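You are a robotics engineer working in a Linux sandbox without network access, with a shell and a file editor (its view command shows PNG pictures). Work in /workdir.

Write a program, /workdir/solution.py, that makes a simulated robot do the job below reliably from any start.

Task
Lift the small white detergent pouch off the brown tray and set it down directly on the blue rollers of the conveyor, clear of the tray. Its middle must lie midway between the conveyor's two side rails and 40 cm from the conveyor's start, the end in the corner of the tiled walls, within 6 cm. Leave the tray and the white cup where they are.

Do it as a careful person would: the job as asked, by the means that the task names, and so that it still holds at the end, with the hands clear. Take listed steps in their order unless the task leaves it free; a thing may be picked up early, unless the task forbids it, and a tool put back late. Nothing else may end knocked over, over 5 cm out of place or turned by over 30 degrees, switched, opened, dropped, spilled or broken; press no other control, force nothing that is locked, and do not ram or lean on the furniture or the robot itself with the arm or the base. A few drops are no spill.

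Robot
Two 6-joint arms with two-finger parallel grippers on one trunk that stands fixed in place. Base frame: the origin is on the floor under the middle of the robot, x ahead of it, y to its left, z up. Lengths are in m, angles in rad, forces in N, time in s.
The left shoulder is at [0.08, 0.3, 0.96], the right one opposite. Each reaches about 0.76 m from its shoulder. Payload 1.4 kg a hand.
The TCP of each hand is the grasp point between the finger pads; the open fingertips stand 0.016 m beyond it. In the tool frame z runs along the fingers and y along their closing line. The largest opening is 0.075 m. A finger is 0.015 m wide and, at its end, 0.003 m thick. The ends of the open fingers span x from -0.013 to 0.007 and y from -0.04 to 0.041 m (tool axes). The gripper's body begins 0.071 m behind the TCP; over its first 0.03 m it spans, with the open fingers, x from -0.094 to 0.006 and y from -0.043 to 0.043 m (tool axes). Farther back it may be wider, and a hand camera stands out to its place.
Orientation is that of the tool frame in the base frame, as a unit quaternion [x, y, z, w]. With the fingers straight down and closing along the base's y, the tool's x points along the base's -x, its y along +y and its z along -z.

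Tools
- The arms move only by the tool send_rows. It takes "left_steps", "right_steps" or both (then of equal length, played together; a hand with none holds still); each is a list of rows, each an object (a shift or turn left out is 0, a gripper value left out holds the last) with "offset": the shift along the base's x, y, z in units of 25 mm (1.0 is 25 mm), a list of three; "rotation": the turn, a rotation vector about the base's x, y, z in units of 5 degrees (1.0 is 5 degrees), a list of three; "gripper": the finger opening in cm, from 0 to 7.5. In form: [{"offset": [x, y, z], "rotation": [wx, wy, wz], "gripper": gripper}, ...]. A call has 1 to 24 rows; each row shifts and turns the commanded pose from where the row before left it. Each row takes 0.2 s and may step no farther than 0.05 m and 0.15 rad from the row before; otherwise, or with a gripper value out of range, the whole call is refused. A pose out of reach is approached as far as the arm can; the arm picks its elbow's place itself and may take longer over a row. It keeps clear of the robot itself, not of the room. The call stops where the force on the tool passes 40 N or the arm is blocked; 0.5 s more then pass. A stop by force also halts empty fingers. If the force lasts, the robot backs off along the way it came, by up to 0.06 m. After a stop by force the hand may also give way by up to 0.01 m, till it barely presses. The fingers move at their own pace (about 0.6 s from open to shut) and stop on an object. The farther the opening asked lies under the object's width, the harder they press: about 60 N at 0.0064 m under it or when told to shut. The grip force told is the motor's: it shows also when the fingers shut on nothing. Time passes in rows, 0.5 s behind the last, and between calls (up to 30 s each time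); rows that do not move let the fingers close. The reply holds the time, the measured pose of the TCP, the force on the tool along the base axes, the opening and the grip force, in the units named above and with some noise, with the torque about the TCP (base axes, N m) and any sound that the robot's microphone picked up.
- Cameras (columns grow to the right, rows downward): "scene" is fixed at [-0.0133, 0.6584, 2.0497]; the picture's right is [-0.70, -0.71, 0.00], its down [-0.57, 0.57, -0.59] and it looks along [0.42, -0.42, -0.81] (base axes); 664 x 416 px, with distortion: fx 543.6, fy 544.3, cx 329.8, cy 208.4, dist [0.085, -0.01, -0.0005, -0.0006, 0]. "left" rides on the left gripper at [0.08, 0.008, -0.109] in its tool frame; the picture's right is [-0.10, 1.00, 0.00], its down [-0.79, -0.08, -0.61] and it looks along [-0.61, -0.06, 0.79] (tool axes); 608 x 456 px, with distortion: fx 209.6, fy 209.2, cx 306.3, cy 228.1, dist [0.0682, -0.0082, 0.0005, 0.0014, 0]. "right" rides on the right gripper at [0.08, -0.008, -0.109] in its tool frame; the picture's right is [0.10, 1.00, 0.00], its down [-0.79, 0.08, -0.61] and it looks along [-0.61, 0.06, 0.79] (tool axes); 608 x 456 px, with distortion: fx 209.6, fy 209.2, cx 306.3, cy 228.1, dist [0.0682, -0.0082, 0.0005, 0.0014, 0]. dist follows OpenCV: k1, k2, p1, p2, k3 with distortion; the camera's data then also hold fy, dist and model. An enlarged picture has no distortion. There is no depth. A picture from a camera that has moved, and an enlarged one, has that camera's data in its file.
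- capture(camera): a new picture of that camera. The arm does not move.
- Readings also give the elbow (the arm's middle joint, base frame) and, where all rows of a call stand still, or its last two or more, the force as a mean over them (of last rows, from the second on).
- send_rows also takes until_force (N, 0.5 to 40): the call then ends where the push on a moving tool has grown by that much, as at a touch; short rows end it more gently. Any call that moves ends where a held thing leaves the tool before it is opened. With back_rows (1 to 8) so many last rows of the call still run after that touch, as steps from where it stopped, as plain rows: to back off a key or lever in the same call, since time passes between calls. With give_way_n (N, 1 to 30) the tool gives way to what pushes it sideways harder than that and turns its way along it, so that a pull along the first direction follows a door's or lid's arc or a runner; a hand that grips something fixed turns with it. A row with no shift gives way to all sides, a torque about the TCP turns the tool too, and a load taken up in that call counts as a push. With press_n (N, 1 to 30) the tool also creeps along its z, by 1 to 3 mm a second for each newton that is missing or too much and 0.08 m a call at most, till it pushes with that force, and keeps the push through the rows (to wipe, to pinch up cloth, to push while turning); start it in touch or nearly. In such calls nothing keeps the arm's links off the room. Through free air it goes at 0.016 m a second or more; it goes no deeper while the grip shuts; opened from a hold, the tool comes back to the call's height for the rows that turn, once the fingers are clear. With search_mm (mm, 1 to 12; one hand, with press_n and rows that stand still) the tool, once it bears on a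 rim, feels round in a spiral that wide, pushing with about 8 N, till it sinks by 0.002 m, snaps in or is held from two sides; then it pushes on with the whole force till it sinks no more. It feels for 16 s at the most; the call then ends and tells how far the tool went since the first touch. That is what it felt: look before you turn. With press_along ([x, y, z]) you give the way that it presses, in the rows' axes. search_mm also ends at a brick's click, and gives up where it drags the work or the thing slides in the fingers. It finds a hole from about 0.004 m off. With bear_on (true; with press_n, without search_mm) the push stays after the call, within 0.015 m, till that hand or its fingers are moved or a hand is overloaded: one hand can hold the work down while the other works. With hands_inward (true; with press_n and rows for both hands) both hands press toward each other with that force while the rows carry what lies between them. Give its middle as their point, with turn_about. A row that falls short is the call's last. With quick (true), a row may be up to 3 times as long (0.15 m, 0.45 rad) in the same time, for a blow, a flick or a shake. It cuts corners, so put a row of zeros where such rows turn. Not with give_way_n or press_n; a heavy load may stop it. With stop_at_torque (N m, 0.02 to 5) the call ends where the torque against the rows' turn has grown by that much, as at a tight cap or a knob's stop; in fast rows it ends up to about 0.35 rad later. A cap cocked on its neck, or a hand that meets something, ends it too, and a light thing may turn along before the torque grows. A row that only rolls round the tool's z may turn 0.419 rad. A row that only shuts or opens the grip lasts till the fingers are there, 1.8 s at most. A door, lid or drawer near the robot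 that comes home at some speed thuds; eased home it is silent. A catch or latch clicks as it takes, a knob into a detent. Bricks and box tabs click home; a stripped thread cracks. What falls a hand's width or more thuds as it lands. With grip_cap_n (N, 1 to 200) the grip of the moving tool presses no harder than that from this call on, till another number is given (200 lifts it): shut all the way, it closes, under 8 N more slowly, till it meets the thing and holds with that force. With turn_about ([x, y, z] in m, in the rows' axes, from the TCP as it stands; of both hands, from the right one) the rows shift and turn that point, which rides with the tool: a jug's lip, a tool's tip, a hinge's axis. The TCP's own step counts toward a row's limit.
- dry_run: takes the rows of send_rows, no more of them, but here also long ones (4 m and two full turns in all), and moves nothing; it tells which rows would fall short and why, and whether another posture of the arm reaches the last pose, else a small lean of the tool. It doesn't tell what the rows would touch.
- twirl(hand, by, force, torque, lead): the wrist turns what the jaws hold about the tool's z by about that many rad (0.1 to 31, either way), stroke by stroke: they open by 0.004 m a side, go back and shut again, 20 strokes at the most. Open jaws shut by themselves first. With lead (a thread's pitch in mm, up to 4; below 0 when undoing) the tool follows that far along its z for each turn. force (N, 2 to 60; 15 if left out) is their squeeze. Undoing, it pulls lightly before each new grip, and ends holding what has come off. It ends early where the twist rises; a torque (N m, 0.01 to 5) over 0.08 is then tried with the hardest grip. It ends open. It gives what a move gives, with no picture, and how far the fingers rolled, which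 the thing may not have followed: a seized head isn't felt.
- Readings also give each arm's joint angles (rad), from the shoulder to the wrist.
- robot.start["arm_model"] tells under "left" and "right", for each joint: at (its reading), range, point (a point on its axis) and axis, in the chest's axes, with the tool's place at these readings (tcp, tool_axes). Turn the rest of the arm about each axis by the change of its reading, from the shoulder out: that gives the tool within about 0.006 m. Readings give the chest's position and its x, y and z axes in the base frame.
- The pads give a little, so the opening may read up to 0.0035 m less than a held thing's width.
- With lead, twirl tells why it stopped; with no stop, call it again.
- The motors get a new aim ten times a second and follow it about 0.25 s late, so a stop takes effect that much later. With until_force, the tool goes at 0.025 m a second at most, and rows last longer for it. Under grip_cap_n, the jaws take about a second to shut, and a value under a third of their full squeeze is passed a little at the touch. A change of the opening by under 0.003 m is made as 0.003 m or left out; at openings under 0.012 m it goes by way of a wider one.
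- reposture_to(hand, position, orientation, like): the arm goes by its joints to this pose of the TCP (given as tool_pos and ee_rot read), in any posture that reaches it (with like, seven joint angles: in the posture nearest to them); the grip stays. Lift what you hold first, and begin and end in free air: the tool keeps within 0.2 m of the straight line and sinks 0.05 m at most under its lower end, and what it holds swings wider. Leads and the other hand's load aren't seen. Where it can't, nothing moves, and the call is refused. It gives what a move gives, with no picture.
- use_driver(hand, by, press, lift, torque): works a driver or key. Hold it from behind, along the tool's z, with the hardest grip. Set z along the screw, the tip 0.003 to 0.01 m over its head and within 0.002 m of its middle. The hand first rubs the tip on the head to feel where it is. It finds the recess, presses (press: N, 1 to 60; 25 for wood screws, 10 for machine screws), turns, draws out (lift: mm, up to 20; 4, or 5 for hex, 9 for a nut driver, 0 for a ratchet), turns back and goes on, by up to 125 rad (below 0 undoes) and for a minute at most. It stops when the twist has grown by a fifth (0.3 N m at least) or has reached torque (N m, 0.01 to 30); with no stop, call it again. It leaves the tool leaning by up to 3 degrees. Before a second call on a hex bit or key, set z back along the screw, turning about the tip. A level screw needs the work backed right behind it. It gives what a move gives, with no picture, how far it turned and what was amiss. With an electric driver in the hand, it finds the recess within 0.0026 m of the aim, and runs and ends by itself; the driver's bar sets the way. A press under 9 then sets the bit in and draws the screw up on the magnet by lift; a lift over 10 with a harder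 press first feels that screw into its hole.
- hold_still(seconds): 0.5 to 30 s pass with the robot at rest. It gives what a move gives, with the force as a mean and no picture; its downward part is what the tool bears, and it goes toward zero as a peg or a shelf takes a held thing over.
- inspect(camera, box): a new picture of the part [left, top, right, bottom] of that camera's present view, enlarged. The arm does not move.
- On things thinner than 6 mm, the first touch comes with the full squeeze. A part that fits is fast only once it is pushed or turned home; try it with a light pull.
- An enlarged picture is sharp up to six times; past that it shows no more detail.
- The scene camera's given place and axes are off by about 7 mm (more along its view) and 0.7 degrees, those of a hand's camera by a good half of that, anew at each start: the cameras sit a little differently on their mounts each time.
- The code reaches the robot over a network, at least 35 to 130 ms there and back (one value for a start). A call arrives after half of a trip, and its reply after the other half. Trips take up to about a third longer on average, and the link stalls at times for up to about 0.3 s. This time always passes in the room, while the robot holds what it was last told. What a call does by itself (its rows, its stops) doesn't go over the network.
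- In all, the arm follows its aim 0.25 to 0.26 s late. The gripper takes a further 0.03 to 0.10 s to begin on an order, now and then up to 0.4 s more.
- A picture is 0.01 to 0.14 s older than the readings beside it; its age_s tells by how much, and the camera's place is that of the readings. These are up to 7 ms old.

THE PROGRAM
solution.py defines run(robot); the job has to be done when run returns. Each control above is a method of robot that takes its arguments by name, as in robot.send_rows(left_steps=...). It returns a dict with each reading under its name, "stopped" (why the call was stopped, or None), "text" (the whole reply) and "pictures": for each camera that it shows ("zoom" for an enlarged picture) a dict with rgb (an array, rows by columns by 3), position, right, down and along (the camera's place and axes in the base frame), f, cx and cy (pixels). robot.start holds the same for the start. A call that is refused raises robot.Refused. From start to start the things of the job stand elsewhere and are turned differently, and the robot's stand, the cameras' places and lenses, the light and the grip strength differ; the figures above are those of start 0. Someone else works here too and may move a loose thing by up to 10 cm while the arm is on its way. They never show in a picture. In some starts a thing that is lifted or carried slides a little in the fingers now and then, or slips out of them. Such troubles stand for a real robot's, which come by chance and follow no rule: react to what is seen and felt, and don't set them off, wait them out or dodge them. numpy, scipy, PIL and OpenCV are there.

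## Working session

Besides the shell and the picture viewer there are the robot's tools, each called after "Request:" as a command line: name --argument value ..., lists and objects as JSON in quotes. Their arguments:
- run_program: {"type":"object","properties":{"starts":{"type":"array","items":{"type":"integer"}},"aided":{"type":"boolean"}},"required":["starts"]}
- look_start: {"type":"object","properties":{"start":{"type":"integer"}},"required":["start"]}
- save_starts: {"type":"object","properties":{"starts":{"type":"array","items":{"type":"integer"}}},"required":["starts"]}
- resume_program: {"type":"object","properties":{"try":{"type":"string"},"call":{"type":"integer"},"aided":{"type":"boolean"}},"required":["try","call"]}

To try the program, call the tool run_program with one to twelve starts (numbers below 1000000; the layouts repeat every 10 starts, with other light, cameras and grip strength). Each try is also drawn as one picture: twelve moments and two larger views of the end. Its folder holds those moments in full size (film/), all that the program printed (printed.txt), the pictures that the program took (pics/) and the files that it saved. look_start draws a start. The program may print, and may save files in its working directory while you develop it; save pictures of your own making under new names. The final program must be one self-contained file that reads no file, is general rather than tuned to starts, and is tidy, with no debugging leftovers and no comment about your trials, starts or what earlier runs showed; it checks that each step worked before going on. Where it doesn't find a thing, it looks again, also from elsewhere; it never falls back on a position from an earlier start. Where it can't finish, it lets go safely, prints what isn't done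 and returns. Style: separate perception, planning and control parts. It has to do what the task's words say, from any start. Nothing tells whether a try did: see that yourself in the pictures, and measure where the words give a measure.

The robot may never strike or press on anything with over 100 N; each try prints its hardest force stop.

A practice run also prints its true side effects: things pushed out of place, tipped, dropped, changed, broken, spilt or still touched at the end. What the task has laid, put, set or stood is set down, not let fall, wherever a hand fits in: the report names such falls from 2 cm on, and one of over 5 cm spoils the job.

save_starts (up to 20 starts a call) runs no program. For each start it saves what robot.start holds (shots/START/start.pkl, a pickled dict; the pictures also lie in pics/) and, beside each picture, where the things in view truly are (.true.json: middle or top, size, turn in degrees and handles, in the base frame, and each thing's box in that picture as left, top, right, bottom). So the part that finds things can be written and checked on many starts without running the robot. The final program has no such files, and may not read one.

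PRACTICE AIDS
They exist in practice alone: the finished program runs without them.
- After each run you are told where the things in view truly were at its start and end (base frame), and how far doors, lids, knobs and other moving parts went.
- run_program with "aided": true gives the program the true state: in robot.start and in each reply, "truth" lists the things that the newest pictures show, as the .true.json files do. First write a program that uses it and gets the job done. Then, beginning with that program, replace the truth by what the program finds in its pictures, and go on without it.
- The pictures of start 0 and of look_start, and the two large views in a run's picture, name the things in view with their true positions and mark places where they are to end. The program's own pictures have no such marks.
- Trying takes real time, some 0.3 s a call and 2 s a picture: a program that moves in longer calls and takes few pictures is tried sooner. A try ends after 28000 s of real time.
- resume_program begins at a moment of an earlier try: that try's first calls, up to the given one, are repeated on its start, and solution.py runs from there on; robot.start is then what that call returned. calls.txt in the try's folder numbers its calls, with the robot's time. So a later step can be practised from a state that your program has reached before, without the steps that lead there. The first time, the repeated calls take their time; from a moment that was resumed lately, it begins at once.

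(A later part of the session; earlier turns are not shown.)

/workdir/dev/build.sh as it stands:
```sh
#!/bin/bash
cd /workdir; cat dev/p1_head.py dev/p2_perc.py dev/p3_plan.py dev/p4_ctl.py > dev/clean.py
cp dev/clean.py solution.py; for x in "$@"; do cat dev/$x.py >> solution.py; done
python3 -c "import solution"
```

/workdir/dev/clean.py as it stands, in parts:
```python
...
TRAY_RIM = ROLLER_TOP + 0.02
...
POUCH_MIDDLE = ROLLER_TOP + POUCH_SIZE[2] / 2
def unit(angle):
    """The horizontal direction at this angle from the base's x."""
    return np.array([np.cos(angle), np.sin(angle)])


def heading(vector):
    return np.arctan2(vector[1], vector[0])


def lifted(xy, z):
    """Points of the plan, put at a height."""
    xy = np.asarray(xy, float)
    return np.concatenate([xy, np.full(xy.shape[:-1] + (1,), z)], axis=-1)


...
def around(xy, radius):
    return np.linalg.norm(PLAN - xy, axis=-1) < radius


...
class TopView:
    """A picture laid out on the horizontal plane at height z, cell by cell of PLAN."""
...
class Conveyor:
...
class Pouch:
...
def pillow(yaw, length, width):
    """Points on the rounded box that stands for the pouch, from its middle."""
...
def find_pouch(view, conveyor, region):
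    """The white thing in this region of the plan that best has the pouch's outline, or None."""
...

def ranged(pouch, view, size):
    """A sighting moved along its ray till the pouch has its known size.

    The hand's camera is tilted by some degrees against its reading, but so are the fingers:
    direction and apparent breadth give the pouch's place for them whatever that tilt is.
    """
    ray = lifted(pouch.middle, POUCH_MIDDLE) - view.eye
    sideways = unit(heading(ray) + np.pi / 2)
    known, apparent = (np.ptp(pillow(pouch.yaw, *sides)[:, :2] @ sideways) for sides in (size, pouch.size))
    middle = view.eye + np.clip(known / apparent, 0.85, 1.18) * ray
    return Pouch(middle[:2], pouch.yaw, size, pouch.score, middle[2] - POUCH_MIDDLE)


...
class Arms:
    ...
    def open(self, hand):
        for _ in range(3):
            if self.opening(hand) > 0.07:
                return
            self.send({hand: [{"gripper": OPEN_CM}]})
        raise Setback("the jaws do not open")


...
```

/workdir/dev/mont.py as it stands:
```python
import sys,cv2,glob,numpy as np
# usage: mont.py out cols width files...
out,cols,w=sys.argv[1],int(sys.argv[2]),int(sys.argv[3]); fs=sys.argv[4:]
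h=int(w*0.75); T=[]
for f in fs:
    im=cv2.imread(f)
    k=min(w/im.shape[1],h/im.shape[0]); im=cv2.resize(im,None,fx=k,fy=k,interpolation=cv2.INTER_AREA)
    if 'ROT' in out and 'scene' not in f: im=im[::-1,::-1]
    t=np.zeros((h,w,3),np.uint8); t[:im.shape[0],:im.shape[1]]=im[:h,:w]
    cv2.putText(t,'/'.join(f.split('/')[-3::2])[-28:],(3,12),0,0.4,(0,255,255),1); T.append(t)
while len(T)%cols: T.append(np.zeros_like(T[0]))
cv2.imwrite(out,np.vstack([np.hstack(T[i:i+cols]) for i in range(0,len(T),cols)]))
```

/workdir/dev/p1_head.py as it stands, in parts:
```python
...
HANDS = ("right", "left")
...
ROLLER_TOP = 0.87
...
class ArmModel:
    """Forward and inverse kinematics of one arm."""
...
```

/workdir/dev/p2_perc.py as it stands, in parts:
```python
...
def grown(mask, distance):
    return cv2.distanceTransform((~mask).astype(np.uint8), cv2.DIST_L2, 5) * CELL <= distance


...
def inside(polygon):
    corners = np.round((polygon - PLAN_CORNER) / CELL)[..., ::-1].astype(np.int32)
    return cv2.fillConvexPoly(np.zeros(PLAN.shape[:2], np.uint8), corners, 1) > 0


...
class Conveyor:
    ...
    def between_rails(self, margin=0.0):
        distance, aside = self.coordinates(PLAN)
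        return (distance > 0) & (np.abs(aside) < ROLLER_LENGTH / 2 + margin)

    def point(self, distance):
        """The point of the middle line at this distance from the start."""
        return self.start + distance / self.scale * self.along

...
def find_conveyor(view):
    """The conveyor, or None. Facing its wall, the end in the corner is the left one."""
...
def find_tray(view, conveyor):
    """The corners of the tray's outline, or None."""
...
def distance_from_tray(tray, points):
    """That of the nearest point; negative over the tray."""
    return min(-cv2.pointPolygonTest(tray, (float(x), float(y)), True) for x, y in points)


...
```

Request:
run_program --starts '[28,24,21,25]' --aided true

```text
start 28: the program ran to its end; ended at 37 s after 23 calls; force stops 0; side effects: none; picture: runs/009_start28/film.png
truly, at the start (base frame, m): small detergent pouch middle [0.63, -0.151, 0.899], turned -180.0 degrees; start of the tray conveyor top [0.635, 0.22, 0.87], turned -90.0 degrees; conveyor start button middle [0.404, -0.29, 0.735], slid to -0.0 (shut 0.0, open 0.004); conveyor stop button middle [0.404, -0.37, 0.735], slid to -0.0 (shut 0.0, open 0.004); conveyor roller 12 middle [0.635, -0.278, 0.849], turned to 0.0 degrees (shut 0.0, open 360.0); conveyor roller 4 middle [0.635, 0.266, 0.849], turned to 0.0 degrees (shut 0.0, open 360.0); conveyor roller 3 middle [0.635, 0.334, 0.849], turned to 0.0 degrees (shut 0.0, open 360.0); conveyor roller 13 middle [0.635, -0.346, 0.849], turned to 0.0 degrees (shut 0.0, open 360.0); canteen tray middle [0.63, -0.21, 0.88], turned -90.0 degrees; conveyor roller 11 middle [0.635, -0.21, 0.849], turned to 0.0 degrees (shut 0.0, open 360.0); conveyor roller 5 middle [0.635,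 0.198, 0.849], turned to 0.0 degrees (shut 0.0, open 360.0); conveyor roller 2 middle [0.635, 0.402, 0.849], turned to 0.0 degrees (shut 0.0, open 360.0); conveyor roller 14 middle [0.635, -0.414, 0.849], turned to 0.0 degrees (shut 0.0, open 360.0); conveyor roller 10 middle [0.635, -0.142, 0.849], turned to 0.0 degrees (shut 0.0, open 360.0); conveyor roller 6 middle [0.635, 0.13, 0.849], turned to 0.0 degrees (shut 0.0, open 360.0); conveyor roller 1 middle [0.635, 0.47, 0.849], turned to 0.0 degrees (shut 0.0, open 360.0)
truly, at the end (base frame, m): small detergent pouch middle [0.616, 0.118, 0.895]; start of the tray conveyor top [0.635, 0.22, 0.87], turned -90.0 degrees; conveyor stop button middle [0.404, -0.37, 0.735], slid to -0.0 (shut 0.0, open 0.004); conveyor start button middle [0.404, -0.29, 0.735], slid to -0.0 (shut 0.0, open 0.004); coffee cup middle [0.561, -0.55, 0.905], turned -180.0 degrees; conveyor roller 14 middle [0.635, -0.414, 0.849], turned to 0.0 degrees (shut 0.0, open 360.0); conveyor roller 13 middle [0.635, -0.346, 0.849], turned to -15.0 degrees (shut 0.0, open 360.0); conveyor roller 2 middle [0.635, 0.402, 0.849], turned to 0.0 degrees (shut 0.0, open 360.0); conveyor roller 15 middle [0.635, -0.482, 0.849], turned to 0.0 degrees (shut 0.0, open 360.0); conveyor roller 3 middle [0.635, 0.334, 0.849], turned to 0.0 degrees (shut 0.0, open 360.0); conveyor roller 1 middle [0.635, 0.47, 0.849], turned to 0.0 degrees (shut 0.0, open 360.0); conveyor roller 12 middle [0.635, -0.278, 0.849], turned to -15.0 degrees (shut 0.0, open 360.0); conveyor roller 4 middle [0.635, 0.266, 0.849], turned to 0.0 degrees (shut 0.0, open 360.0); conveyor roller 16 middle [0.635, -0.55, 0.849], turned to -0.0 degrees (shut 0.0, open 360.0); canteen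 tray middle [0.63, -0.205, 0.879], turned -90.0 degrees
truly, parts that move: conveyor start button slides from 0 (shut) to 4 (open) mm: -0 at the start, -0 to -0 on the way, -0 at the end; conveyor stop button slides from 0 (shut) to 4 (open) mm: -0 at the start, -0 to -0 on the way, -0 at the end; conveyor roller 12 turns from 0 (shut) to 360 (open) degrees: 0 at the start, -15 to 0 on the way, -15 at the end; conveyor roller 4 turns from 0 (shut) to 360 (open) degrees: 0 at the start, 0 to 0 on the way, 0 at the end; conveyor roller 3 turns from 0 (shut) to 360 (open) degrees: 0 at the start, 0 to 0 on the way, 0 at the end; conveyor roller 13 turns from 0 (shut) to 360 (open) degrees: 0 at the start, -15 to 0 on the way, -15 at the end; conveyor roller 11 turns from 0 (shut) to 360 (open) degrees: 0 at the start, -15 to 0 on the way, -15 at the end; conveyor roller 5 turns from 0 (shut) to 360 (open) degrees: 0 at the start, 0 to 0 on the way, 0 at the end
Done: the pouch lies 1.7 cm from its goal, clear of the tray.

start 24: the program ran to its end; ended at 34 s after 23 calls; force stops 0; side effects: none; picture: runs/009_start24/film.png
truly, at the start (base frame, m): small detergent pouch middle [0.53, -0.201, 0.899], turned -180.0 degrees; start of the tray conveyor top [0.535, 0.17, 0.87], turned -90.0 degrees; conveyor start button middle [0.304, -0.34, 0.735], slid to -0.0 (shut 0.0, open 0.004); conveyor stop button middle [0.304, -0.42, 0.735], slid to -0.0 (shut 0.0, open 0.004); canteen tray middle [0.53, -0.26, 0.88], turned -90.0 degrees; conveyor roller 3 middle [0.535, 0.284, 0.849], turned to 0.0 degrees (shut 0.0, open 360.0); conveyor roller 12 middle [0.535, -0.328, 0.849], turned to 0.0 degrees (shut 0.0, open 360.0); conveyor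 roller 11 middle [0.535, -0.26, 0.849], turned to 0.0 degrees (shut 0.0, open 360.0); conveyor roller 2 middle [0.535, 0.352, 0.849], turned to 0.0 degrees (shut 0.0, open 360.0); conveyor roller 4 middle [0.535, 0.216, 0.849], turned to 0.0 degrees (shut 0.0, open 360.0); conveyor roller 13 middle [0.535, -0.396, 0.849], turned to 0.0 degrees (shut 0.0, open 360.0); conveyor roller 10 middle [0.535, -0.192, 0.849], turned to 0.0 degrees (shut 0.0, open 360.0); conveyor roller 1 middle [0.535, 0.42, 0.849], turned to 0.0 degrees (shut 0.0, open 360.0); conveyor roller 5 middle [0.535, 0.148, 0.849], turned to 0.0 degrees (shut 0.0, open 360.0); conveyor roller 14 middle [0.535, -0.464, 0.849], turned to 0.0 degrees (shut 0.0, open 360.0); conveyor roller 9 middle [0.535, -0.124, 0.849], turned to 0.0 degrees (shut 0.0, open 360.0)
truly, at the end (base frame, m): small detergent pouch middle [0.523, 0.055, 0.893]; start of the tray conveyor top [0.535, 0.17, 0.87], turned -90.0 degrees; conveyor stop button middle [0.304, -0.42, 0.735], slid to -0.0 (shut 0.0, open 0.004); conveyor start button middle [0.304, -0.34, 0.735], slid to -0.0 (shut 0.0, open 0.004); conveyor roller 13 middle [0.535, -0.396, 0.849], turned to -15.0 degrees (shut 0.0, open 360.0); conveyor roller 12 middle [0.535, -0.328, 0.849], turned to -15.0 degrees (shut 0.0, open 360.0); conveyor roller 1 middle [0.535, 0.42, 0.849], turned to 0.0 degrees (shut 0.0, open 360.0); conveyor roller 2 middle [0.535, 0.352, 0.849], turned to 0.0 degrees (shut 0.0, open 360.0); conveyor roller 14 middle [0.535, -0.464, 0.849], turned to 0.0 degrees (shut 0.0, open 360.0); canteen tray middle [0.53, -0.255, 0.879], turned -90.0 degrees; conveyor roller 3 middle [0.535, 0.284, 0.849], turned to 0.0 degrees (shut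 0.0, open 360.0); conveyor roller 11 middle [0.535, -0.26, 0.849], turned to -15.0 degrees (shut 0.0, open 360.0); conveyor roller 15 middle [0.535, -0.532, 0.849], turned to 0.0 degrees (shut 0.0, open 360.0); conveyor roller 4 middle [0.535, 0.216, 0.849], turned to 0.0 degrees (shut 0.0, open 360.0); conveyor roller 10 middle [0.535, -0.192, 0.849], turned to -15.0 degrees (shut 0.0, open 360.0); conveyor roller 16 middle [0.535, -0.6, 0.849], turned to -0.0 degrees (shut 0.0, open 360.0)
truly, parts that move: conveyor start button slides from 0 (shut) to 4 (open) mm: -0 at the start, -0 to -0 on the way, -0 at the end; conveyor stop button slides from 0 (shut) to 4 (open) mm: -0 at the start, -0 to -0 on the way, -0 at the end; conveyor roller 3 turns from 0 (shut) to 360 (open) degrees: 0 at the start, 0 to 0 on the way, 0 at the end; conveyor roller 12 turns from 0 (shut) to 360 (open) degrees: 0 at the start, -15 to 0 on the way, -15 at the end; conveyor roller 11 turns from 0 (shut) to 360 (open) degrees: 0 at the start, -15 to 0 on the way, -15 at the end; conveyor roller 2 turns from 0 (shut) to 360 (open) degrees: 0 at the start, 0 to 0 on the way, 0 at the end; conveyor roller 4 turns from 0 (shut) to 360 (open) degrees: 0 at the start, 0 to 0 on the way, 0 at the end; conveyor roller 13 turns from 0 (shut) to 360 (open) degrees: 0 at the start, -15 to 0 on the way, -15 at the end
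Done: the pouch lies 1.9 cm from its goal, clear of the tray.

start 21: the program ran to its end; ended at 33 s after 23 calls; force stops 0; side effects: none; picture: runs/009_start21/film.png
truly, at the start (base frame, m): small detergent pouch middle [0.53, -0.151, 0.899], turned -180.0 degrees; conveyor start button middle [0.304, -0.29, 0.735], slid to -0.0 (shut 0.0, open 0.004); conveyor stop button middle [0.304, -0.37, 0.735], slid to -0.0 (shut 0.0, open 0.004); canteen tray middle [0.53, -0.21, 0.88], turned -90.0 degrees; conveyor roller 4 middle [0.535, 0.266, 0.849], turned to 0.0 degrees (shut 0.0, open 360.0); conveyor roller 3 middle [0.535, 0.334, 0.849], turned to 0.0 degrees (shut 0.0, open 360.0); conveyor roller 11 middle [0.535, -0.21, 0.849], turned to 0.0 degrees (shut 0.0, open 360.0); conveyor roller 12 middle [0.535, -0.278, 0.849], turned to 0.0 degrees (shut 0.0, open 360.0); conveyor roller 5 middle [0.535, 0.198, 0.849], turned to 0.0 degrees (shut 0.0, open 360.0); conveyor roller 2 middle [0.535, 0.402, 0.849], turned to 0.0 degrees (shut 0.0, open 360.0); conveyor roller 10 middle [0.535, -0.142, 0.849], turned to 0.0 degrees (shut 0.0, open 360.0); conveyor roller 13 middle [0.535, -0.346, 0.849], turned to 0.0 degrees (shut 0.0, open 360.0); conveyor roller 6 middle [0.535, 0.13, 0.849], turned to 0.0 degrees (shut 0.0, open 360.0); conveyor roller 1 middle [0.535, 0.47, 0.849], turned to 0.0 degrees (shut 0.0, open 360.0); conveyor roller 9 middle [0.535, -0.074, 0.849], turned to 0.0 degrees (shut 0.0, open 360.0); conveyor roller 14 middle [0.535, -0.414, 0.849], turned to 0.0 degrees (shut 0.0, open 360.0)
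truly, at the end (base frame, m): small detergent pouch middle [0.537, 0.097, 0.895]; start of the tray conveyor top [0.535, 0.22, 0.87], turned -90.0 degrees; conveyor stop button middle [0.304, -0.37, 0.735], slid to -0.0 (shut 0.0, open 0.004); conveyor start button middle [0.304, -0.29, 0.735], slid to -0.0 (shut 0.0, open 0.004); coffee cup middle [0.471, -0.55, 0.905], turned -180.0 degrees; conveyor roller 14 middle [0.535, -0.414, 0.849], turned to 0.0 degrees (shut 0.0, open 360.0); conveyor roller 13 middle [0.535, -0.346, 0.849], turned to -15.0 degrees (shut 0.0, open 360.0); conveyor roller 2 middle [0.535, 0.402, 0.849], turned to 0.0 degrees (shut 0.0, open 360.0); conveyor roller 15 middle [0.535, -0.482, 0.849], turned to 0.0 degrees (shut 0.0, open 360.0); conveyor roller 3 middle [0.535, 0.334, 0.849], turned to 0.0 degrees (shut 0.0, open 360.0); conveyor roller 1 middle [0.535, 0.47, 0.849], turned to 0.0 degrees (shut 0.0, open 360.0); conveyor roller 12 middle [0.535, -0.278, 0.849], turned to -15.0 degrees (shut 0.0, open 360.0); conveyor roller 4 middle [0.535, 0.266, 0.849], turned to 0.0 degrees (shut 0.0, open 360.0); conveyor roller 16 middle [0.535, -0.55, 0.849], turned to -0.0 degrees (shut 0.0, open 360.0); canteen tray middle [0.53, -0.205, 0.879], turned -90.0 degrees; conveyor roller 11 middle [0.535, -0.21, 0.849], turned to -15.0 degrees (shut 0.0, open 360.0)
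truly, parts that move: conveyor start button slides from 0 (shut) to 4 (open) mm: -0 at the start, -0 to -0 on the way, -0 at the end; conveyor stop button slides from 0 (shut) to 4 (open) mm: -0 at the start, -0 to -0 on the way, -0 at the end; conveyor roller 4 turns from 0 (shut) to 360 (open) degrees: 0 at the start, 0 to 0 on the way, 0 at the end; conveyor roller 3 turns from 0 (shut) to 360 (open) degrees: 0 at the start, 0 to 0 on the way, 0 at the end; conveyor roller 11 turns from 0 (shut) to 360 (open) degrees: 0 at the start, -15 to 0 on the way, -15 at the end; conveyor roller 12 turns from 0 (shut) to 360 (open) degrees: 0 at the start, -15 to 0 on the way, -15 at the end; conveyor roller 5 turns from 0 (shut) to 360 (open) degrees: 0 at the start, 0 to 0 on the way, 0 at the end; conveyor roller 2 turns from 0 (shut) to 360 (open) degrees: 0 at the start, 0 to 0 on the way, 0 at the end
Done: the pouch lies 2.4 cm from its goal, clear of the tray.

start 25: the program ran to its end; ended at 81 s after 43 calls; force stops 0; side effects: none; picture: runs/009_start25/film.png
truly, at the start (base frame, m): small detergent pouch middle [0.53, -0.101, 0.899], turned -180.0 degrees; start of the tray conveyor top [0.535, 0.27, 0.87], turned -90.0 degrees; conveyor roller 4 middle [0.535, 0.316, 0.849], turned to 0.0 degrees (shut 0.0, open 360.0); conveyor roller 5 middle [0.535, 0.248, 0.849], turned to 0.0 degrees (shut 0.0, open 360.0); conveyor stop button middle [0.304, -0.32, 0.735], slid to -0.0 (shut 0.0, open 0.004); conveyor start button middle [0.304, -0.24, 0.735], slid to -0.0 (shut 0.0, open 0.004); conveyor roller 3 middle [0.535, 0.384, 0.849], turned to 0.0 degrees (shut 0.0, open 360.0); conveyor roller 6 middle [0.535, 0.18,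 0.849], turned to 0.0 degrees (shut 0.0, open 360.0); conveyor roller 2 middle [0.535, 0.452, 0.849], turned to 0.0 degrees (shut 0.0, open 360.0); conveyor roller 13 middle [0.535, -0.296, 0.849], turned to 0.0 degrees (shut 0.0, open 360.0); conveyor roller 7 middle [0.535, 0.112, 0.849], turned to 0.0 degrees (shut 0.0, open 360.0); conveyor roller 14 middle [0.535, -0.364, 0.849], turned to 0.0 degrees (shut 0.0, open 360.0); conveyor roller 12 middle [0.535, -0.228, 0.849], turned to 0.0 degrees (shut 0.0, open 360.0); canteen tray middle [0.53, -0.16, 0.88], turned -90.0 degrees; conveyor roller 1 middle [0.535, 0.52, 0.849], turned to 0.0 degrees (shut 0.0, open 360.0); conveyor roller 15 middle [0.535, -0.432, 0.849], turned to 0.0 degrees (shut 0.0, open 360.0)
truly, at the end (base frame, m): small detergent pouch middle [0.53, -0.101, 0.899], turned -180.0 degrees; start of the tray conveyor top [0.535, 0.27, 0.87], turned -90.0 degrees; conveyor stop button middle [0.304, -0.32, 0.735], slid to -0.0 (shut 0.0, open 0.004); conveyor start button middle [0.304, -0.24, 0.735], slid to -0.0 (shut 0.0, open 0.004); conveyor roller 14 middle [0.535, -0.364, 0.849], turned to 0.0 degrees (shut 0.0, open 360.0); conveyor roller 3 middle [0.535, 0.384, 0.849], turned to 0.0 degrees (shut 0.0, open 360.0); conveyor roller 15 middle [0.535, -0.432, 0.849], turned to 0.0 degrees (shut 0.0, open 360.0); conveyor roller 2 middle [0.535, 0.452, 0.849], turned to 0.0 degrees (shut 0.0, open 360.0); conveyor roller 4 middle [0.535, 0.316, 0.849], turned to 0.0 degrees (shut 0.0, open 360.0); conveyor roller 13 middle [0.535, -0.296, 0.849], turned to 0.0 degrees (shut 0.0, open 360.0); conveyor roller 16 middle [0.535, -0.5, 0.849], turned to -0.0 degrees (shut 0.0, open 360.0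); conveyor roller 1 middle [0.535, 0.52, 0.849], turned to 0.0 degrees (shut 0.0, open 360.0); conveyor roller 5 middle [0.535, 0.248, 0.849], turned to 0.0 degrees (shut 0.0, open 360.0); conveyor roller 12 middle [0.535, -0.228, 0.849], turned to 0.0 degrees (shut 0.0, open 360.0); conveyor roller 17 middle [0.535, -0.568, 0.849], turned to 0.0 degrees (shut 0.0, open 360.0); canteen tray middle [0.53, -0.16, 0.88], turned -90.0 degrees
truly, parts that move: conveyor roller 4 turns from 0 (shut) to 360 (open) degrees: 0 at the start, 0 to 0 on the way, 0 at the end; conveyor roller 5 turns from 0 (shut) to 360 (open) degrees: 0 at the start, 0 to 0 on the way, 0 at the end; conveyor stop button slides from 0 (shut) to 4 (open) mm: -0 at the start, -0 to -0 on the way, -0 at the end; conveyor start button slides from 0 (shut) to 4 (open) mm: -0 at the start, -0 to -0 on the way, -0 at the end; conveyor roller 3 turns from 0 (shut) to 360 (open) degrees: 0 at the start, 0 to 0 on the way, 0 at the end; conveyor roller 6 turns from 0 (shut) to 360 (open) degrees: 0 at the start, 0 to 0 on the way, 0 at the end; conveyor roller 2 turns from 0 (shut) to 360 (open) degrees: 0 at the start, 0 to 0 on the way, 0 at the end; conveyor roller 13 turns from 0 (shut) to 360 (open) degrees: 0 at the start, 0 to 0 on the way, 0 at the end
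Looking again: the hand's camera does not see the pouch.
Looking again: the hand's camera does not see the pouch.
Looking again: the hand's camera does not see the pouch.
Looking again: the hand's camera does not see the pouch.
Looking again: the hand's camera does not see the pouch.
Looking again: the hand's camera does not see the pouch.
Looking again: the hand's camera does not see the pouch.
Looking again: the hand's camera does not see the pouch.
Looking again: the hand's camera does not see the pouch.
Looking again: the hand's camera does not see the pouch.
Not done: the pouch is not known to lie at its goal, clear of the tray (it lies 27.7 cm from the goal).
```

```bash
cd /workdir; head -14 runs/009_start25/log.txt; for s in 28 24 21; do echo == $s; sed -n '5,40p' runs/009_start$s/log.txt; done; python3 dev/mont.py /tmp/mROT.png 2 700 runs/009_start25/pics/005_right.png runs/009_start24/pics/005_right.png
```

```text
1 t 2.2 right 8 [0.3094, -0.2977, 1.0006] yaw 51 pitch 1 F [-1.7, -0.2, -3.3] w 0.075 0.0 
1 t 2.2 left 8 [0.4031, 0.3015, 1.0052] yaw -13 pitch 2 F [-4.9, 0.5, -2.9] w 0.075 0.0 
2 t 4.2 right 7 [0.2518, -0.3925, 1.0056] yaw -26 pitch 20 F [2.2, 0.8, 2.2] w 0.075 0.0 
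2 t 4.2 left 7 [0.2519, 0.3933, 1.0055] yaw 27 pitch 20 F [3.9, 1.2, 3.0] w 0.075 0.0 
3 capture {'camera': 'scene'} [0.53, -0.101, 0.899]
    find_conveyor goal [0.53  0.165] scale 1.024
    find_pouch [ 0.527 -0.106] yaw -1 size [0.129 0.091] score 1.00
    plan_transfer right pick [ 3. 45.] place [44. 51.] [0.53  0.154]
4 t 8.3 right 13 [0.4638, -0.1113, 1.0102] yaw 3 pitch 45 F [-0.8, -0.4, 0.0] w 0.075 0.2 
5 capture {'camera': 'right'} [0.53, -0.101, 0.899]
    find_pouch None
6 t 11.9 right 13 [0.2542, -0.3941, 1.0049] yaw -27 pitch 20 F [3.6, 0.3, 2.8] w 0.075 0.1 
6 t 11.9 left 13 [0.2517, 0.3933, 1.0053] yaw 27 pitch 20 F [2.4, 0.6, 1.0] w 0.075 0.1 
7 capture {'camera': 'scene'} [0.53, -0.101, 0.899]
== 28
3 capture {'camera': 'scene'} [0.63, -0.151, 0.899]
    find_conveyor goal [0.632 0.142] scale 0.991
    find_pouch [ 0.628 -0.136] yaw -2 size [0.131 0.092] score 1.00
    plan_transfer right pick [ 6. 45.] place [37. 60.] [0.617 0.123]
4 t 9.2 right 15 [0.5641, -0.1448, 1.0122] yaw 6 pitch 45 F [-4.9, -2.1, -1.3] w 0.075 0.1 
5 capture {'camera': 'right'} [0.63, -0.151, 0.899]
    find_pouch [ 0.628 -0.149] yaw 1 size [0.123 0.09 ] score 1.00
    ranged [ 0.634 -0.148] rise -0.004
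6 t 10.9 right 3 [0.6038, -0.1519, 0.9783] yaw 6 pitch 45 F [-10.3, -3.1, -2.1] w 0.075 0.1 
7 capture {'camera': 'right'} [0.63, -0.151, 0.899]
    find_pouch [ 0.629 -0.15 ] yaw 1 size [0.124 0.089] score 1.00
    ranged [ 0.635 -0.149] rise -0.004
    plan_transfer right pick [ 5. 45.] place [36. 60.] [0.625 0.111]
8 t 12.3 right 2 [0.6228, -0.1474, 0.9679] yaw 5 pitch 45 F [3.1, 1.9, 0.1] w 0.075 0.1 
9 t 14.3 right 7 [0.6269, -0.1462, 0.9206] yaw 5 pitch 47 F [1.1, 1.4, 5.3] w 0.075 0.1 
10 t 16.8 right 1 [0.6316, -0.1462, 0.9267] yaw 5 pitch 49 F [-2.1, -0.6, 5.4] w 0.0062 42.0 
11 t 17.6 right 1 [0.6318, -0.1464, 0.9269] yaw 5 pitch 49 F [-2.8, 0.3, 5.7] w 0.006 41.2 
      held [0.63, -0.145, 0.944]
12 t 20.1 right 9 [0.6235, -0.1513, 0.9719] yaw 4 pitch 41 F [-10.5, -3.3, -5.9] w 0.0048 33.8 
      held [0.617, 0.068, 0.935]
13 t 23.5 right 13 [0.6087, 0.0661, 0.9636] yaw 36 pitch 55 F [-13.2, -8.8, -6.6] w 0.0018 52.0 
      held [0.609, 0.104, 0.919]
14 t 25.1 right 4 [0.6065, 0.0962, 0.9523] yaw 36 pitch 55 F [-11.7, -6.7, -3.6] w 0.0018 51.7 
      held [0.618, 0.117, 0.9]
15 t 27.0 right 6 [0.6163, 0.1043, 0.9286] yaw 36 pitch 60 F [3.2, 0.9, 2.8] w 0.002 51.7 
16 t 29.4 right 1 [0.6158, 0.1061, 0.9309] yaw 37 pitch 60 F [-2.2, -1.4, -0.7] w 0.0748 0.1 
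17 t 31.4 right 6 [0.613, 0.1044, 1.0076] yaw 36 pitch 61 F [2.5, 2.5, 1.9] w 0.0748 0.1 
18 t 36.4 right 22 [0.2513, -0.393, 0.9952] yaw -26 pitch 20 F [1.7, -0.3, 2.1] w 0.0748 0.3 
18 t 36.4 left 22 [0.2513, 0.3931, 1.0055] yaw 27 pitch 20 F [1.1, 0.1, 0.7] w 0.075 0.1 
19 capture {'camera': 'scene'} [0.616, 0.118, 0.895]
    find_conveyor goal [0.632 0.142] scale 0.991
    find_pouch [0.617 0.137] yaw 46 size [0.128 0.088] score 0.98
== 24
3 capture {'camera': 'scene'} [0.53, -0.201, 0.899]
    find_conveyor goal [0.535 0.072] scale 1.011
    find_pouch [ 0.533 -0.199] yaw -1 size [0.129 0.094] score 1.00
    plan_transfer right pick [ 2. 30.] place [37. 36.] [0.535 0.058]
4 t 8.0 right 11 [0.4689, -0.201, 1.0114] yaw 2 pitch 30 F [0.0, 0.3, 1.0] w 0.075 0.0 
5 capture {'camera': 'right'} [0.53, -0.201, 0.899]
    find_pouch [ 0.539 -0.2  ] yaw 0 size [0.13  0.093] score 1.00
    ranged [ 0.541 -0.2  ] rise -0.002
6 t 9.5 right 3 [0.5092, -0.2003, 0.9775] yaw 2 pitch 30 F [-5.6, -1.1, -2.4] w 0.075 0.0 
7 capture {'camera': 'right'} [0.53, -0.201, 0.899]
    find_pouch [ 0.536 -0.204] yaw 0 size [0.127 0.091] score 1.00
    ranged [ 0.54  -0.204] rise -0.004
    plan_transfer right pick [ 1. 33.] place [36. 39.] [0.542 0.053]
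8 t 11.0 right 2 [0.5276, -0.2025, 0.9673] yaw 2 pitch 33 F [4.9, 1.3, 1.9] w 0.075 0.0 
9 t 13.0 right 7 [0.5338, -0.202, 0.9203] yaw 3 pitch 36 F [0.1, 0.0, 7.0] w 0.075 0.1 
10 t 15.9 right 1 [0.5385, -0.2026, 0.9254] yaw 2 pitch 37 F [-5.9, -1.3, 7.6] w 0.0102 45.3 
11 t 17.3 right 1 [0.5387, -0.2031, 0.9257] yaw 2 pitch 37 F [-2.6, 0.4, 6.2] w 0.0087 49.9 
      held [0.527, -0.199, 0.952]
12 t 19.5 right 8 [0.5303, -0.205, 0.9774] yaw 1 pitch 31 F [-12.2, -1.9, -8.5] w 0.0075 43.9 
      held [0.52, 0.008, 0.945]
13 t 22.9 right 13 [0.5263, 0.012, 0.9747] yaw 35 pitch 36 F [-13.8, -8.5, -8.5] w 0.0072 41.3 
      held [0.522, 0.037, 0.932]
14 t 24.4 right 4 [0.5267, 0.0413, 0.9623] yaw 37 pitch 36 F [-7.1, -6.3, -5.5] w 0.0069 39.9 
      held [0.525, 0.052, 0.899]
15 t 26.3 right 6 [0.53, 0.0491, 0.9264] yaw 37 pitch 39 F [7.2, 5.7, 5.2] w 0.0069 40.3 
16 t 27.8 right 1 [0.5308, 0.048, 0.9256] yaw 37 pitch 40 F [-2.6, -0.8, -0.4] w 0.075 0.0 
17 t 29.7 right 6 [0.531, 0.0465, 1.0126] yaw 37 pitch 40 F [-5.5, -3.4, -0.8] w 0.075 0.2 
18 t 34.1 right 19 [0.2538, -0.394, 1.0056] yaw -26 pitch 21 F [3.1, 0.0, 2.2] w 0.075 0.1 
18 t 34.1 left 19 [0.2518, 0.3929, 1.0047] yaw 27 pitch 20 F [0.8, -0.6, 1.0] w 0.075 0.2 
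19 capture {'camera': 'scene'} [0.523, 0.055, 0.893]
    find_conveyor goal [0.535 0.072] scale 1.010
    find_pouch [0.523 0.057] yaw 31 size [0.124 0.088] score 1.00
== 21
3 capture {'camera': 'scene'} [0.53, -0.151, 0.899]
    find_conveyor goal [0.567 0.112] scale 1.007
    find_pouch [ 0.554 -0.158] yaw -0 size [0.13  0.092] score 1.00
    plan_transfer right pick [ 6. 42.] place [38. 48.] [0.567 0.097]
4 t 8.2 right 13 [0.4916, -0.167, 1.0093] yaw 6 pitch 41 F [-6.7, -4.1, -4.5] w 0.0749 0.1 
5 capture {'camera': 'right'} [0.53, -0.151, 0.899]
    find_pouch [ 0.538 -0.161] yaw 5 size [0.129 0.092] score 1.00
    ranged [ 0.537 -0.161] rise 0.001
6 t 9.6 right 3 [0.5108, -0.1625, 0.9816] yaw 6 pitch 42 F [-0.5, 0.5, 2.9] w 0.0749 0.1 
7 capture {'camera': 'right'} [0.53, -0.151, 0.899]
    find_pouch [ 0.54  -0.162] yaw 5 size [0.131 0.092] score 1.00
    ranged [ 0.539 -0.162] rise 0.001
    plan_transfer right pick [ 6. 39.] place [39. 45.] [0.551 0.094]
8 t 10.8 right 2 [0.5262, -0.1616, 0.9714] yaw 6 pitch 39 F [-5.9, -1.6, -2.5] w 0.0749 0.0 
9 t 12.8 right 7 [0.533, -0.1602, 0.9205] yaw 7 pitch 41 F [-2.0, 0.0, 4.0] w 0.0749 0.0 
10 t 15.4 right 1 [0.5387, -0.157, 0.9259] yaw 8 pitch 43 F [-0.9, 0.1, 4.7] w 0.0068 52.5 
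11 t 16.2 right 1 [0.5372, -0.1552, 0.9254] yaw 9 pitch 43 F [-1.3, 1.1, 5.5] w 0.0047 40.1 
      held [0.526, -0.158, 0.951]
12 t 18.4 right 8 [0.5259, -0.1617, 0.9742] yaw 7 pitch 36 F [-6.9, -1.9, -5.3] w 0.0047 40.7 
      held [0.532, 0.052, 0.945]
13 t 21.6 right 13 [0.5343, 0.0499, 0.9709] yaw 38 pitch 41 F [0.1, -0.4, -2.2] w 0.0049 41.6 
      held [0.531, 0.082, 0.931]
14 t 23.1 right 4 [0.5346, 0.0796, 0.9576] yaw 39 pitch 41 F [-12.9, -11.8, -6.8] w 0.0042 36.4 
      held [0.534, 0.095, 0.901]
15 t 24.9 right 6 [0.5401, 0.0874, 0.9259] yaw 39 pitch 45 F [3.7, 4.0, 2.7] w 0.0044 37.7 
16 t 26.1 right 1 [0.5399, 0.0852, 0.921] yaw 39 pitch 45 F [-5.2, -3.3, -0.5] w 0.0746 0.0 
17 t 27.9 right 6 [0.5433, 0.0874, 1.0132] yaw 39 pitch 47 F [-1.0, -1.4, 1.2] w 0.0746 0.0 
18 t 32.5 right 20 [0.2533, -0.3928, 0.9961] yaw -27 pitch 20 F [0.9, 0.5, -0.8] w 0.0746 0.0 
18 t 32.5 left 20 [0.2521, 0.3926, 1.007] yaw 26 pitch 20 F [1.6, 0.1, 0.9] w 0.0749 0.1 
19 capture {'camera': 'scene'} [0.537, 0.097, 0.895]
    find_conveyor goal [0.566 0.112] scale 1.007
    find_pouch [0.557 0.09 ] yaw -130 size [0.131 0.088] score 0.94
```

View /tmp/mROT.png

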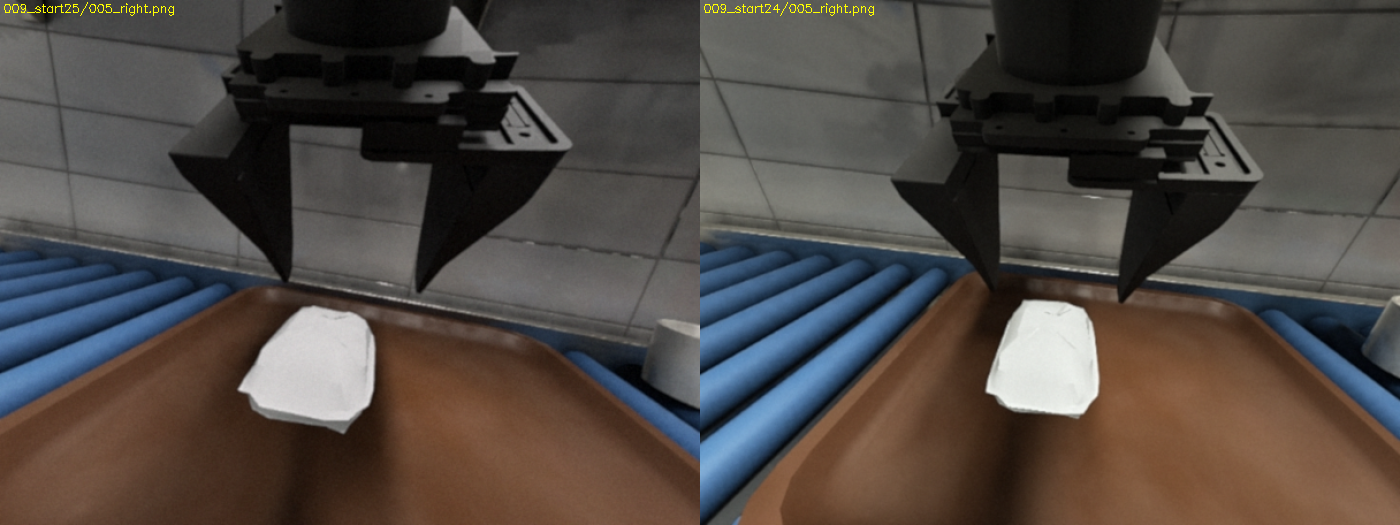

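```bash
cd /workdir; cat > dev/t4.py <<'E'
import sys,json,numpy as np
sys.path.insert(0,'dev')
import clean as S
from PIL import Image
def load(f):
    j=json.load(open(f+'.json')); j={k:(np.array(v) if isinstance(v,list) else v) for k,v in j.items()}
    j['rgb']=np.array(Image.open(f+'.png').convert('RGB')); return j
if __name__=='__main__':
  for f in sys.argv[1:]:
    p=load(f); v=S.TopView(p,S.TRAY_RIM,[])
    conv=S.Conveyor(np.array([0.535,0.57]),np.array([0,-1.0]),1.0)
    of=S.fit_pouch
    def g(view,core):
        r=of(view,core); print('  fit',r); return r
    S.fit_pouch=g
    print(f,S.find_pouch(v,conv,S.around(np.array([0.53,-0.1]),0.14)))
    S.fit_pouch=of
    print('  along',p['along'],'elev',np.degrees(np.arcsin(-p['along'][2])),p['position'])
E
python3 dev/t4.py runs/009_start25/pics/005_right runs/007_start15/pics/005_right; ls runs/009_start25/pics | head -20; cat runs/009_start25/pics/005_right.json; cat runs/009_start24/pics/005_right.json
```

```text
  fit Pouch(middle=array([ 0.59363627, -0.07590929]), yaw=np.float64(0.05053748315270887), size=array([0.19986804, 0.11491333]), score=np.float64(0.0), rise=0.0)
runs/009_start25/pics/005_right None
  along [ 0.9853  0.1048 -0.1348] elev 7.747055020728322 [ 0.3308 -0.1254  1.0327]
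  fit Pouch(middle=array([ 0.57058919, -0.07522728]), yaw=np.float64(0.04221870160391232), size=array([0.17702285, 0.10927595]), score=np.float64(1.0), rise=0.0)
runs/007_start15/pics/005_right Pouch(middle=array([ 0.57058919, -0.07522728]), yaw=np.float64(0.04221870160391232), size=array([0.17702285, 0.10927595]), score=np.float64(1.0), rise=0.0)
  along [ 0.9831  0.1312 -0.1278] elev 7.342481161871132 [ 0.3299 -0.1129  1.0342]
000_left.json
000_left.png
000_right.json
000_right.png
000_scene.json
000_scene.png
003_scene.json
003_scene.png
005_right.json
005_right.png
008_scene.json
008_scene.png
010_right.json
010_right.png
013_scene.json
013_scene.png
015_right.json
015_right.png
018_scene.json
018_scene.png
{"position": [0.3308, -0.1254, 1.0327], "right": [-0.1138, 0.9917, -0.0603], "down": [0.1274, 0.0748, 0.989], "along": [0.9853, 0.1048, -0.1348], "f": 209.6, "cx": 306.3, "cy": 228.1, "fy": 209.2, "dist": [0.0682, -0.0082, 0.0005, 0.0014, 0], "model": "radial", "age_s": 0.023}{"position": [0.344, -0.2134, 1.067], "right": [-0.1201, 0.9916, -0.0476], "down": [0.3704, 0.0892, 0.9246], "along": [0.9211, 0.0935, -0.3779], "f": 209.6, "cx": 306.3, "cy": 228.1, "fy": 209.2, "dist": [0.0682, -0.0082, 0.0005, 0.0014, 0], "model": "radial", "age_s": 0.038}
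```

```bash
cd /workdir; python3 - <<'E'
p='dev/p2_perc.py'; s=open(p).read()
a=s.index('def ranged(')
s=s[:a]+'''def sight_pouch(picture, balls, conveyor, expected):
    """The pouch near the expected one in a hand's picture, placed as it lies for that hand; or None.

    The camera is tilted by some degrees against its reading, but so are the fingers: the
    pouch's direction and apparent breadth give its place for them whatever that tilt is.
    """
    eye = np.array(picture["position"])
    sideways = unit(heading(expected.middle - eye[:2]) + np.pi / 2)
    sightings = []
    for tilt in np.radians([0, 6, -6, 12, -12]):
        turn = Rotation.from_rotvec(tilt * lifted(sideways, 0.0))
        tilted = {**picture, **{axis: turn.apply(np.array(picture[axis])) for axis in ("right", "down", "along")}}
        pouch = find_pouch(TopView(tilted, TRAY_RIM, balls), conveyor, around(expected.middle, 0.14))
        if pouch is None:
            continue
        known, apparent = (np.ptp(pillow(pouch.yaw, *size)[:, :2] @ sideways)
                           for size in (expected.size, pouch.size))
        nearness = np.clip(known / apparent, 0.85, 1.18)
        middle = eye + nearness * turn.inv().apply(lifted(pouch.middle, POUCH_MIDDLE) - eye)
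        doubt = abs(nearness - 1) + 0.3 * (1 - pouch.score)
        sightings.append((doubt, replace(expected, middle=middle[:2], yaw=pouch.yaw, rise=middle[2] - POUCH_MIDDLE)))
        if doubt < 0.09:
            break
    return min(sightings, key=lambda sighting: sighting[0])[1] if sightings else None


'''
open(p,'w').write(s)
E
dev/build.sh
cat > dev/t5.py <<'E'
import sys,json,glob,time,numpy as np
sys.path.insert(0,'dev')
import clean as S
from t4 import load
for d in sys.argv[1:]:
    caps=[json.loads(l) for l in open(d+'/caps.jsonl')]
    files=sorted(glob.glob(d+'/pics/*_right.png'))[1:3]
    t=[x for x in caps[0]['truth'] if 'pouch' in x['name']][0]['centre']
    for f in files:
        p=load(f[:-4]); conv=S.Conveyor(np.array([t[0]+0.005,0.57]),np.array([0,-1.0]),1.0)
        t0=time.process_time()
        r=S.sight_pouch(p,[],conv,S.Pouch(np.array(t[:2]),0.0,np.array([0.129,0.092])))
        print(f,t,r and (r.middle.round(3),round(np.degrees(r.yaw)),round(r.rise,3)),'%.1fs'%(time.process_time()-t0))
E
python3 dev/t5.py runs/009_start* runs/007_start*
```

```text
runs/009_start21/pics/005_right.png [0.53, -0.151, 0.899] (array([ 0.538, -0.161]), 5, np.float64(0.0)) 0.1s
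runs/009_start21/pics/008_right.png [0.53, -0.151, 0.899] (array([ 0.539, -0.162]), 5, np.float64(0.0)) 0.2s
runs/009_start24/pics/005_right.png [0.53, -0.201, 0.899] (array([ 0.537, -0.2  ]), 0, np.float64(0.002)) 0.2s
runs/009_start24/pics/008_right.png [0.53, -0.201, 0.899] (array([ 0.537, -0.204]), 0, np.float64(-0.001)) 0.2s
runs/009_start25/pics/005_right.png [0.53, -0.101, 0.899] (array([ 0.534, -0.086]), 0, np.float64(0.025)) 0.4s
runs/009_start25/pics/010_right.png [0.53, -0.101, 0.899] (array([ 0.534, -0.087]), -1, np.float64(0.025)) 0.4s
runs/009_start28/pics/005_right.png [0.63, -0.151, 0.899] (array([ 0.633, -0.148]), 1, np.float64(-0.004)) 0.2s
runs/009_start28/pics/008_right.png [0.63, -0.151, 0.899] (array([ 0.635, -0.149]), 1, np.float64(-0.003)) 0.2s
runs/007_start10/pics/005_right.png [0.58, -0.151, 0.899] (array([ 0.577, -0.156]), 1, np.float64(-0.003)) 0.2s
runs/007_start10/pics/008_right.png [0.58, -0.151, 0.899] (array([ 0.58 , -0.154]), 2, np.float64(-0.003)) 0.2s
runs/007_start15/pics/005_right.png [0.53, -0.101, 0.899] (array([ 0.527, -0.082]), 0, np.float64(0.021)) 0.5s
runs/007_start15/pics/008_right.png [0.53, -0.101, 0.899] (array([ 0.528, -0.084]), -1, np.float64(0.016)) 0.5s
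runs/007_start6/pics/005_right.png [0.63, -0.151, 0.899] (array([ 0.632, -0.142]), -1, np.float64(0.001)) 0.2s
runs/007_start6/pics/008_right.png [0.63, -0.151, 0.899] (array([ 0.635, -0.142]), -1, np.float64(-0.001)) 0.2s
```

Request:
save_starts --starts '[100,101,102,103,104,105,106,107,108,109,110,111,112,113,114,115,116,117,118,119]'

```text
shots/100: start.pkl, pics/000_scene.true.json, pics/000_right.true.json, pics/000_left.true.json
shots/101: start.pkl, pics/000_scene.true.json, pics/000_right.true.json, pics/000_left.true.json
shots/102: start.pkl, pics/000_scene.true.json, pics/000_right.true.json, pics/000_left.true.json
shots/103: start.pkl, pics/000_scene.true.json, pics/000_right.true.json, pics/000_left.true.json
shots/104: start.pkl, pics/000_scene.true.json, pics/000_right.true.json, pics/000_left.true.json
shots/105: start.pkl, pics/000_scene.true.json, pics/000_right.true.json, pics/000_left.true.json
shots/106: start.pkl, pics/000_scene.true.json, pics/000_right.true.json, pics/000_left.true.json
shots/107: start.pkl, pics/000_scene.true.json, pics/000_right.true.json, pics/000_left.true.json
shots/108: start.pkl, pics/000_scene.true.json, pics/000_right.true.json, pics/000_left.true.json
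shots/109: start.pkl, pics/000_scene.true.json, pics/000_right.true.json, pics/000_left.true.json
shots/110: start.pkl, pics/000_scene.true.json, pics/000_right.true.json, pics/000_left.true.json
shots/111: start.pkl, pics/000_scene.true.json, pics/000_right.true.json, pics/000_left.true.json
shots/112: start.pkl, pics/000_scene.true.json, pics/000_right.true.json, pics/000_left.true.json
shots/113: start.pkl, pics/000_scene.true.json, pics/000_right.true.json, pics/000_left.true.json
shots/114: start.pkl, pics/000_scene.true.json, pics/000_right.true.json, pics/000_left.true.json
shots/115: start.pkl, pics/000_scene.true.json, pics/000_right.true.json, pics/000_left.true.json
shots/116: start.pkl, pics/000_scene.true.json, pics/000_right.true.json, pics/000_left.true.json
shots/117: start.pkl, pics/000_scene.true.json, pics/000_right.true.json, pics/000_left.true.json
shots/118: start.pkl, pics/000_scene.true.json, pics/000_right.true.json, pics/000_left.true.json
shots/119: start.pkl, pics/000_scene.true.json, pics/000_right.true.json, pics/000_left.true.json
```

```bash
cd /workdir; cat dev/t1.py
```

```text
import sys,time,pickle,json
exec(open('/workdir/dev/p1_head.py').read()+open('/workdir/dev/p2_perc.py').read())
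E=[]
for i in map(int,sys.argv[1:]) if len(sys.argv)>1 else range(20):
    s=pickle.load(open(f'/workdir/shots/{i}/start.pkl','rb')); t=json.load(open(f'/workdir/shots/{i}/pics/000_scene.true.json'))['things']
    c=[x for x in t if 'start of' in x['name']][0]['top']; G=np.array([c[0]-.01,c[1]-.1]); P=np.array([c[0]-.005,c[1]-.371])
    t0=time.time()
    balls=sum((ArmModel(s,h).balls(s[h+'_joint angles']) for h in HANDS),[])
    v=TopView(s['pictures']['scene'],ROLLER_TOP,balls); cv=find_conveyor(v)
    if cv is None: print(i,'no conveyor'); continue
    v=TopView(s['pictures']['scene'],TRAY_RIM,balls); p=find_pouch(v,cv); tr=find_tray(v,cv)
    print(i,'goal err',np.round((cv.point(0.4)-G)*1000),'ang %.1f sc %.3f'%(np.degrees(heading(cv.along)),cv.scale),'pouch',p and (np.round((p.middle-P)*1000),round(np.degrees(p.yaw)),round(p.score,2),'rel',np.round(((cv.point(0.4)-p.middle)*[1,cv.scale]-G+P)*1000)),'tray %.3f'%distance_from_tray(tr,cv.point(0.4)),'%.1fs'%(time.time()-t0))
```

```bash
cd /workdir; cat > dev/t1.py <<'E'
import sys,time,pickle,json
from multiprocessing import Pool
exec(open('/workdir/dev/p1_head.py').read()+open('/workdir/dev/p2_perc.py').read())
def one(i):
    s=pickle.load(open(f'/workdir/shots/{i}/start.pkl','rb')); t=json.load(open(f'/workdir/shots/{i}/pics/000_scene.true.json'))['things']
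    c=[x for x in t if 'start of' in x['name']][0]['top']; G=np.array([c[0],c[1]-.1]); P=np.array([c[0]-.005,c[1]-.371])
    balls=sum((ArmModel(s,h).balls(s[h+'_joint angles']) for h in HANDS),[])
    v=TopView(s['pictures']['scene'],ROLLER_TOP,balls); cv=find_conveyor(v)
    if cv is None: return f'{i} no conveyor'
    v=TopView(s['pictures']['scene'],TRAY_RIM,balls); tr=find_tray(v,cv)
    if tr is None: return f'{i} no tray'
    p=find_pouch(v,cv,grown(inside(tr),0.03))
    hand=[]
    for h in HANDS:
        w=TopView(s['pictures'][h],TRAY_RIM,[]); reg=cv.between_rails()
        hand.append('%s blue %.2f brown %.2f'%(h[0],(w.blue&reg).sum()/max((w.seen&reg).sum(),1),(w.brown&reg).sum()/max((w.seen&reg).sum(),1)))
    return ' '.join(map(str,(i,'goal err',np.round((cv.point(0.4)-G)*1000),'ang %.1f sc %.3f'%(np.degrees(heading(cv.along)),cv.scale),'pouch',p and (np.round((p.middle-P)*1000),round(np.degrees(p.yaw)),float(round(p.score,2)),np.round(p.size*1000),'rel',np.round(((cv.point(0.4)-p.middle)*[1,cv.scale]-G+P)*1000)),'tray %.3f'%distance_from_tray(tr,[cv.point(0.4)]))))
with Pool(4) as pool:
    for r in pool.map(one,range(int(sys.argv[1]),int(sys.argv[2]))): print(r.replace('array',''))
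E
python3 dev/t1.py 100 120
```

```text
multiprocessing.pool.RemoteTraceback: 
"""
Traceback (most recent call last):
  File "/workdir/dev/t1.py", line 6, in one
    c=[x for x in t if 'start of' in x['name']][0]['top']; G=np.array([c[0],c[1]-.1]); P=np.array([c[0]-.005,c[1]-.371])
      ~~~~~~~~~~~~~~~~~~~~~~~~~~~~~~~~~~~~~~~~~^^^
IndexError: list index out of range
"""

The above exception was the direct cause of the following exception:

Traceback (most recent call last):
  File "/workdir/dev/t1.py", line 19, in <module>
    for r in pool.map(one,range(int(sys.argv[1]),int(sys.argv[2]))): print(r.replace('array',''))
             ~~~~~~~~^^^^^^^^^^^^^^^^^^^^^^^^^^^^^^^^^^^^^^^^^^^^^^
IndexError: list index out of range
```

Request:
save_starts --starts '[120,121,122,123,124,125,126,127,128,129,130,131,132,133,134,135,136,137,138,139]'

```text
shots/120: start.pkl, pics/000_scene.true.json, pics/000_right.true.json, pics/000_left.true.json
shots/121: start.pkl, pics/000_scene.true.json, pics/000_right.true.json, pics/000_left.true.json
shots/122: start.pkl, pics/000_scene.true.json, pics/000_right.true.json, pics/000_left.true.json
shots/123: start.pkl, pics/000_scene.true.json, pics/000_right.true.json, pics/000_left.true.json
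shots/124: start.pkl, pics/000_scene.true.json, pics/000_right.true.json, pics/000_left.true.json
shots/125: start.pkl, pics/000_scene.true.json, pics/000_right.true.json, pics/000_left.true.json
shots/126: start.pkl, pics/000_scene.true.json, pics/000_right.true.json, pics/000_left.true.json
shots/127: start.pkl, pics/000_scene.true.json, pics/000_right.true.json, pics/000_left.true.json
shots/128: start.pkl, pics/000_scene.true.json, pics/000_right.true.json, pics/000_left.true.json
shots/129: start.pkl, pics/000_scene.true.json, pics/000_right.true.json, pics/000_left.true.json
shots/130: start.pkl, pics/000_scene.true.json, pics/000_right.true.json, pics/000_left.true.json
shots/131: start.pkl, pics/000_scene.true.json, pics/000_right.true.json, pics/000_left.true.json
shots/132: start.pkl, pics/000_scene.true.json, pics/000_right.true.json, pics/000_left.true.json
shots/133: start.pkl, pics/000_scene.true.json, pics/000_right.true.json, pics/000_left.true.json
shots/134: start.pkl, pics/000_scene.true.json, pics/000_right.true.json, pics/000_left.true.json
shots/135: start.pkl, pics/000_scene.true.json, pics/000_right.true.json, pics/000_left.true.json
shots/136: start.pkl, pics/000_scene.true.json, pics/000_right.true.json, pics/000_left.true.json
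shots/137: start.pkl, pics/000_scene.true.json, pics/000_right.true.json, pics/000_left.true.json
shots/138: start.pkl, pics/000_scene.true.json, pics/000_right.true.json, pics/000_left.true.json
shots/139: start.pkl, pics/000_scene.true.json, pics/000_right.true.json, pics/000_left.true.json
```

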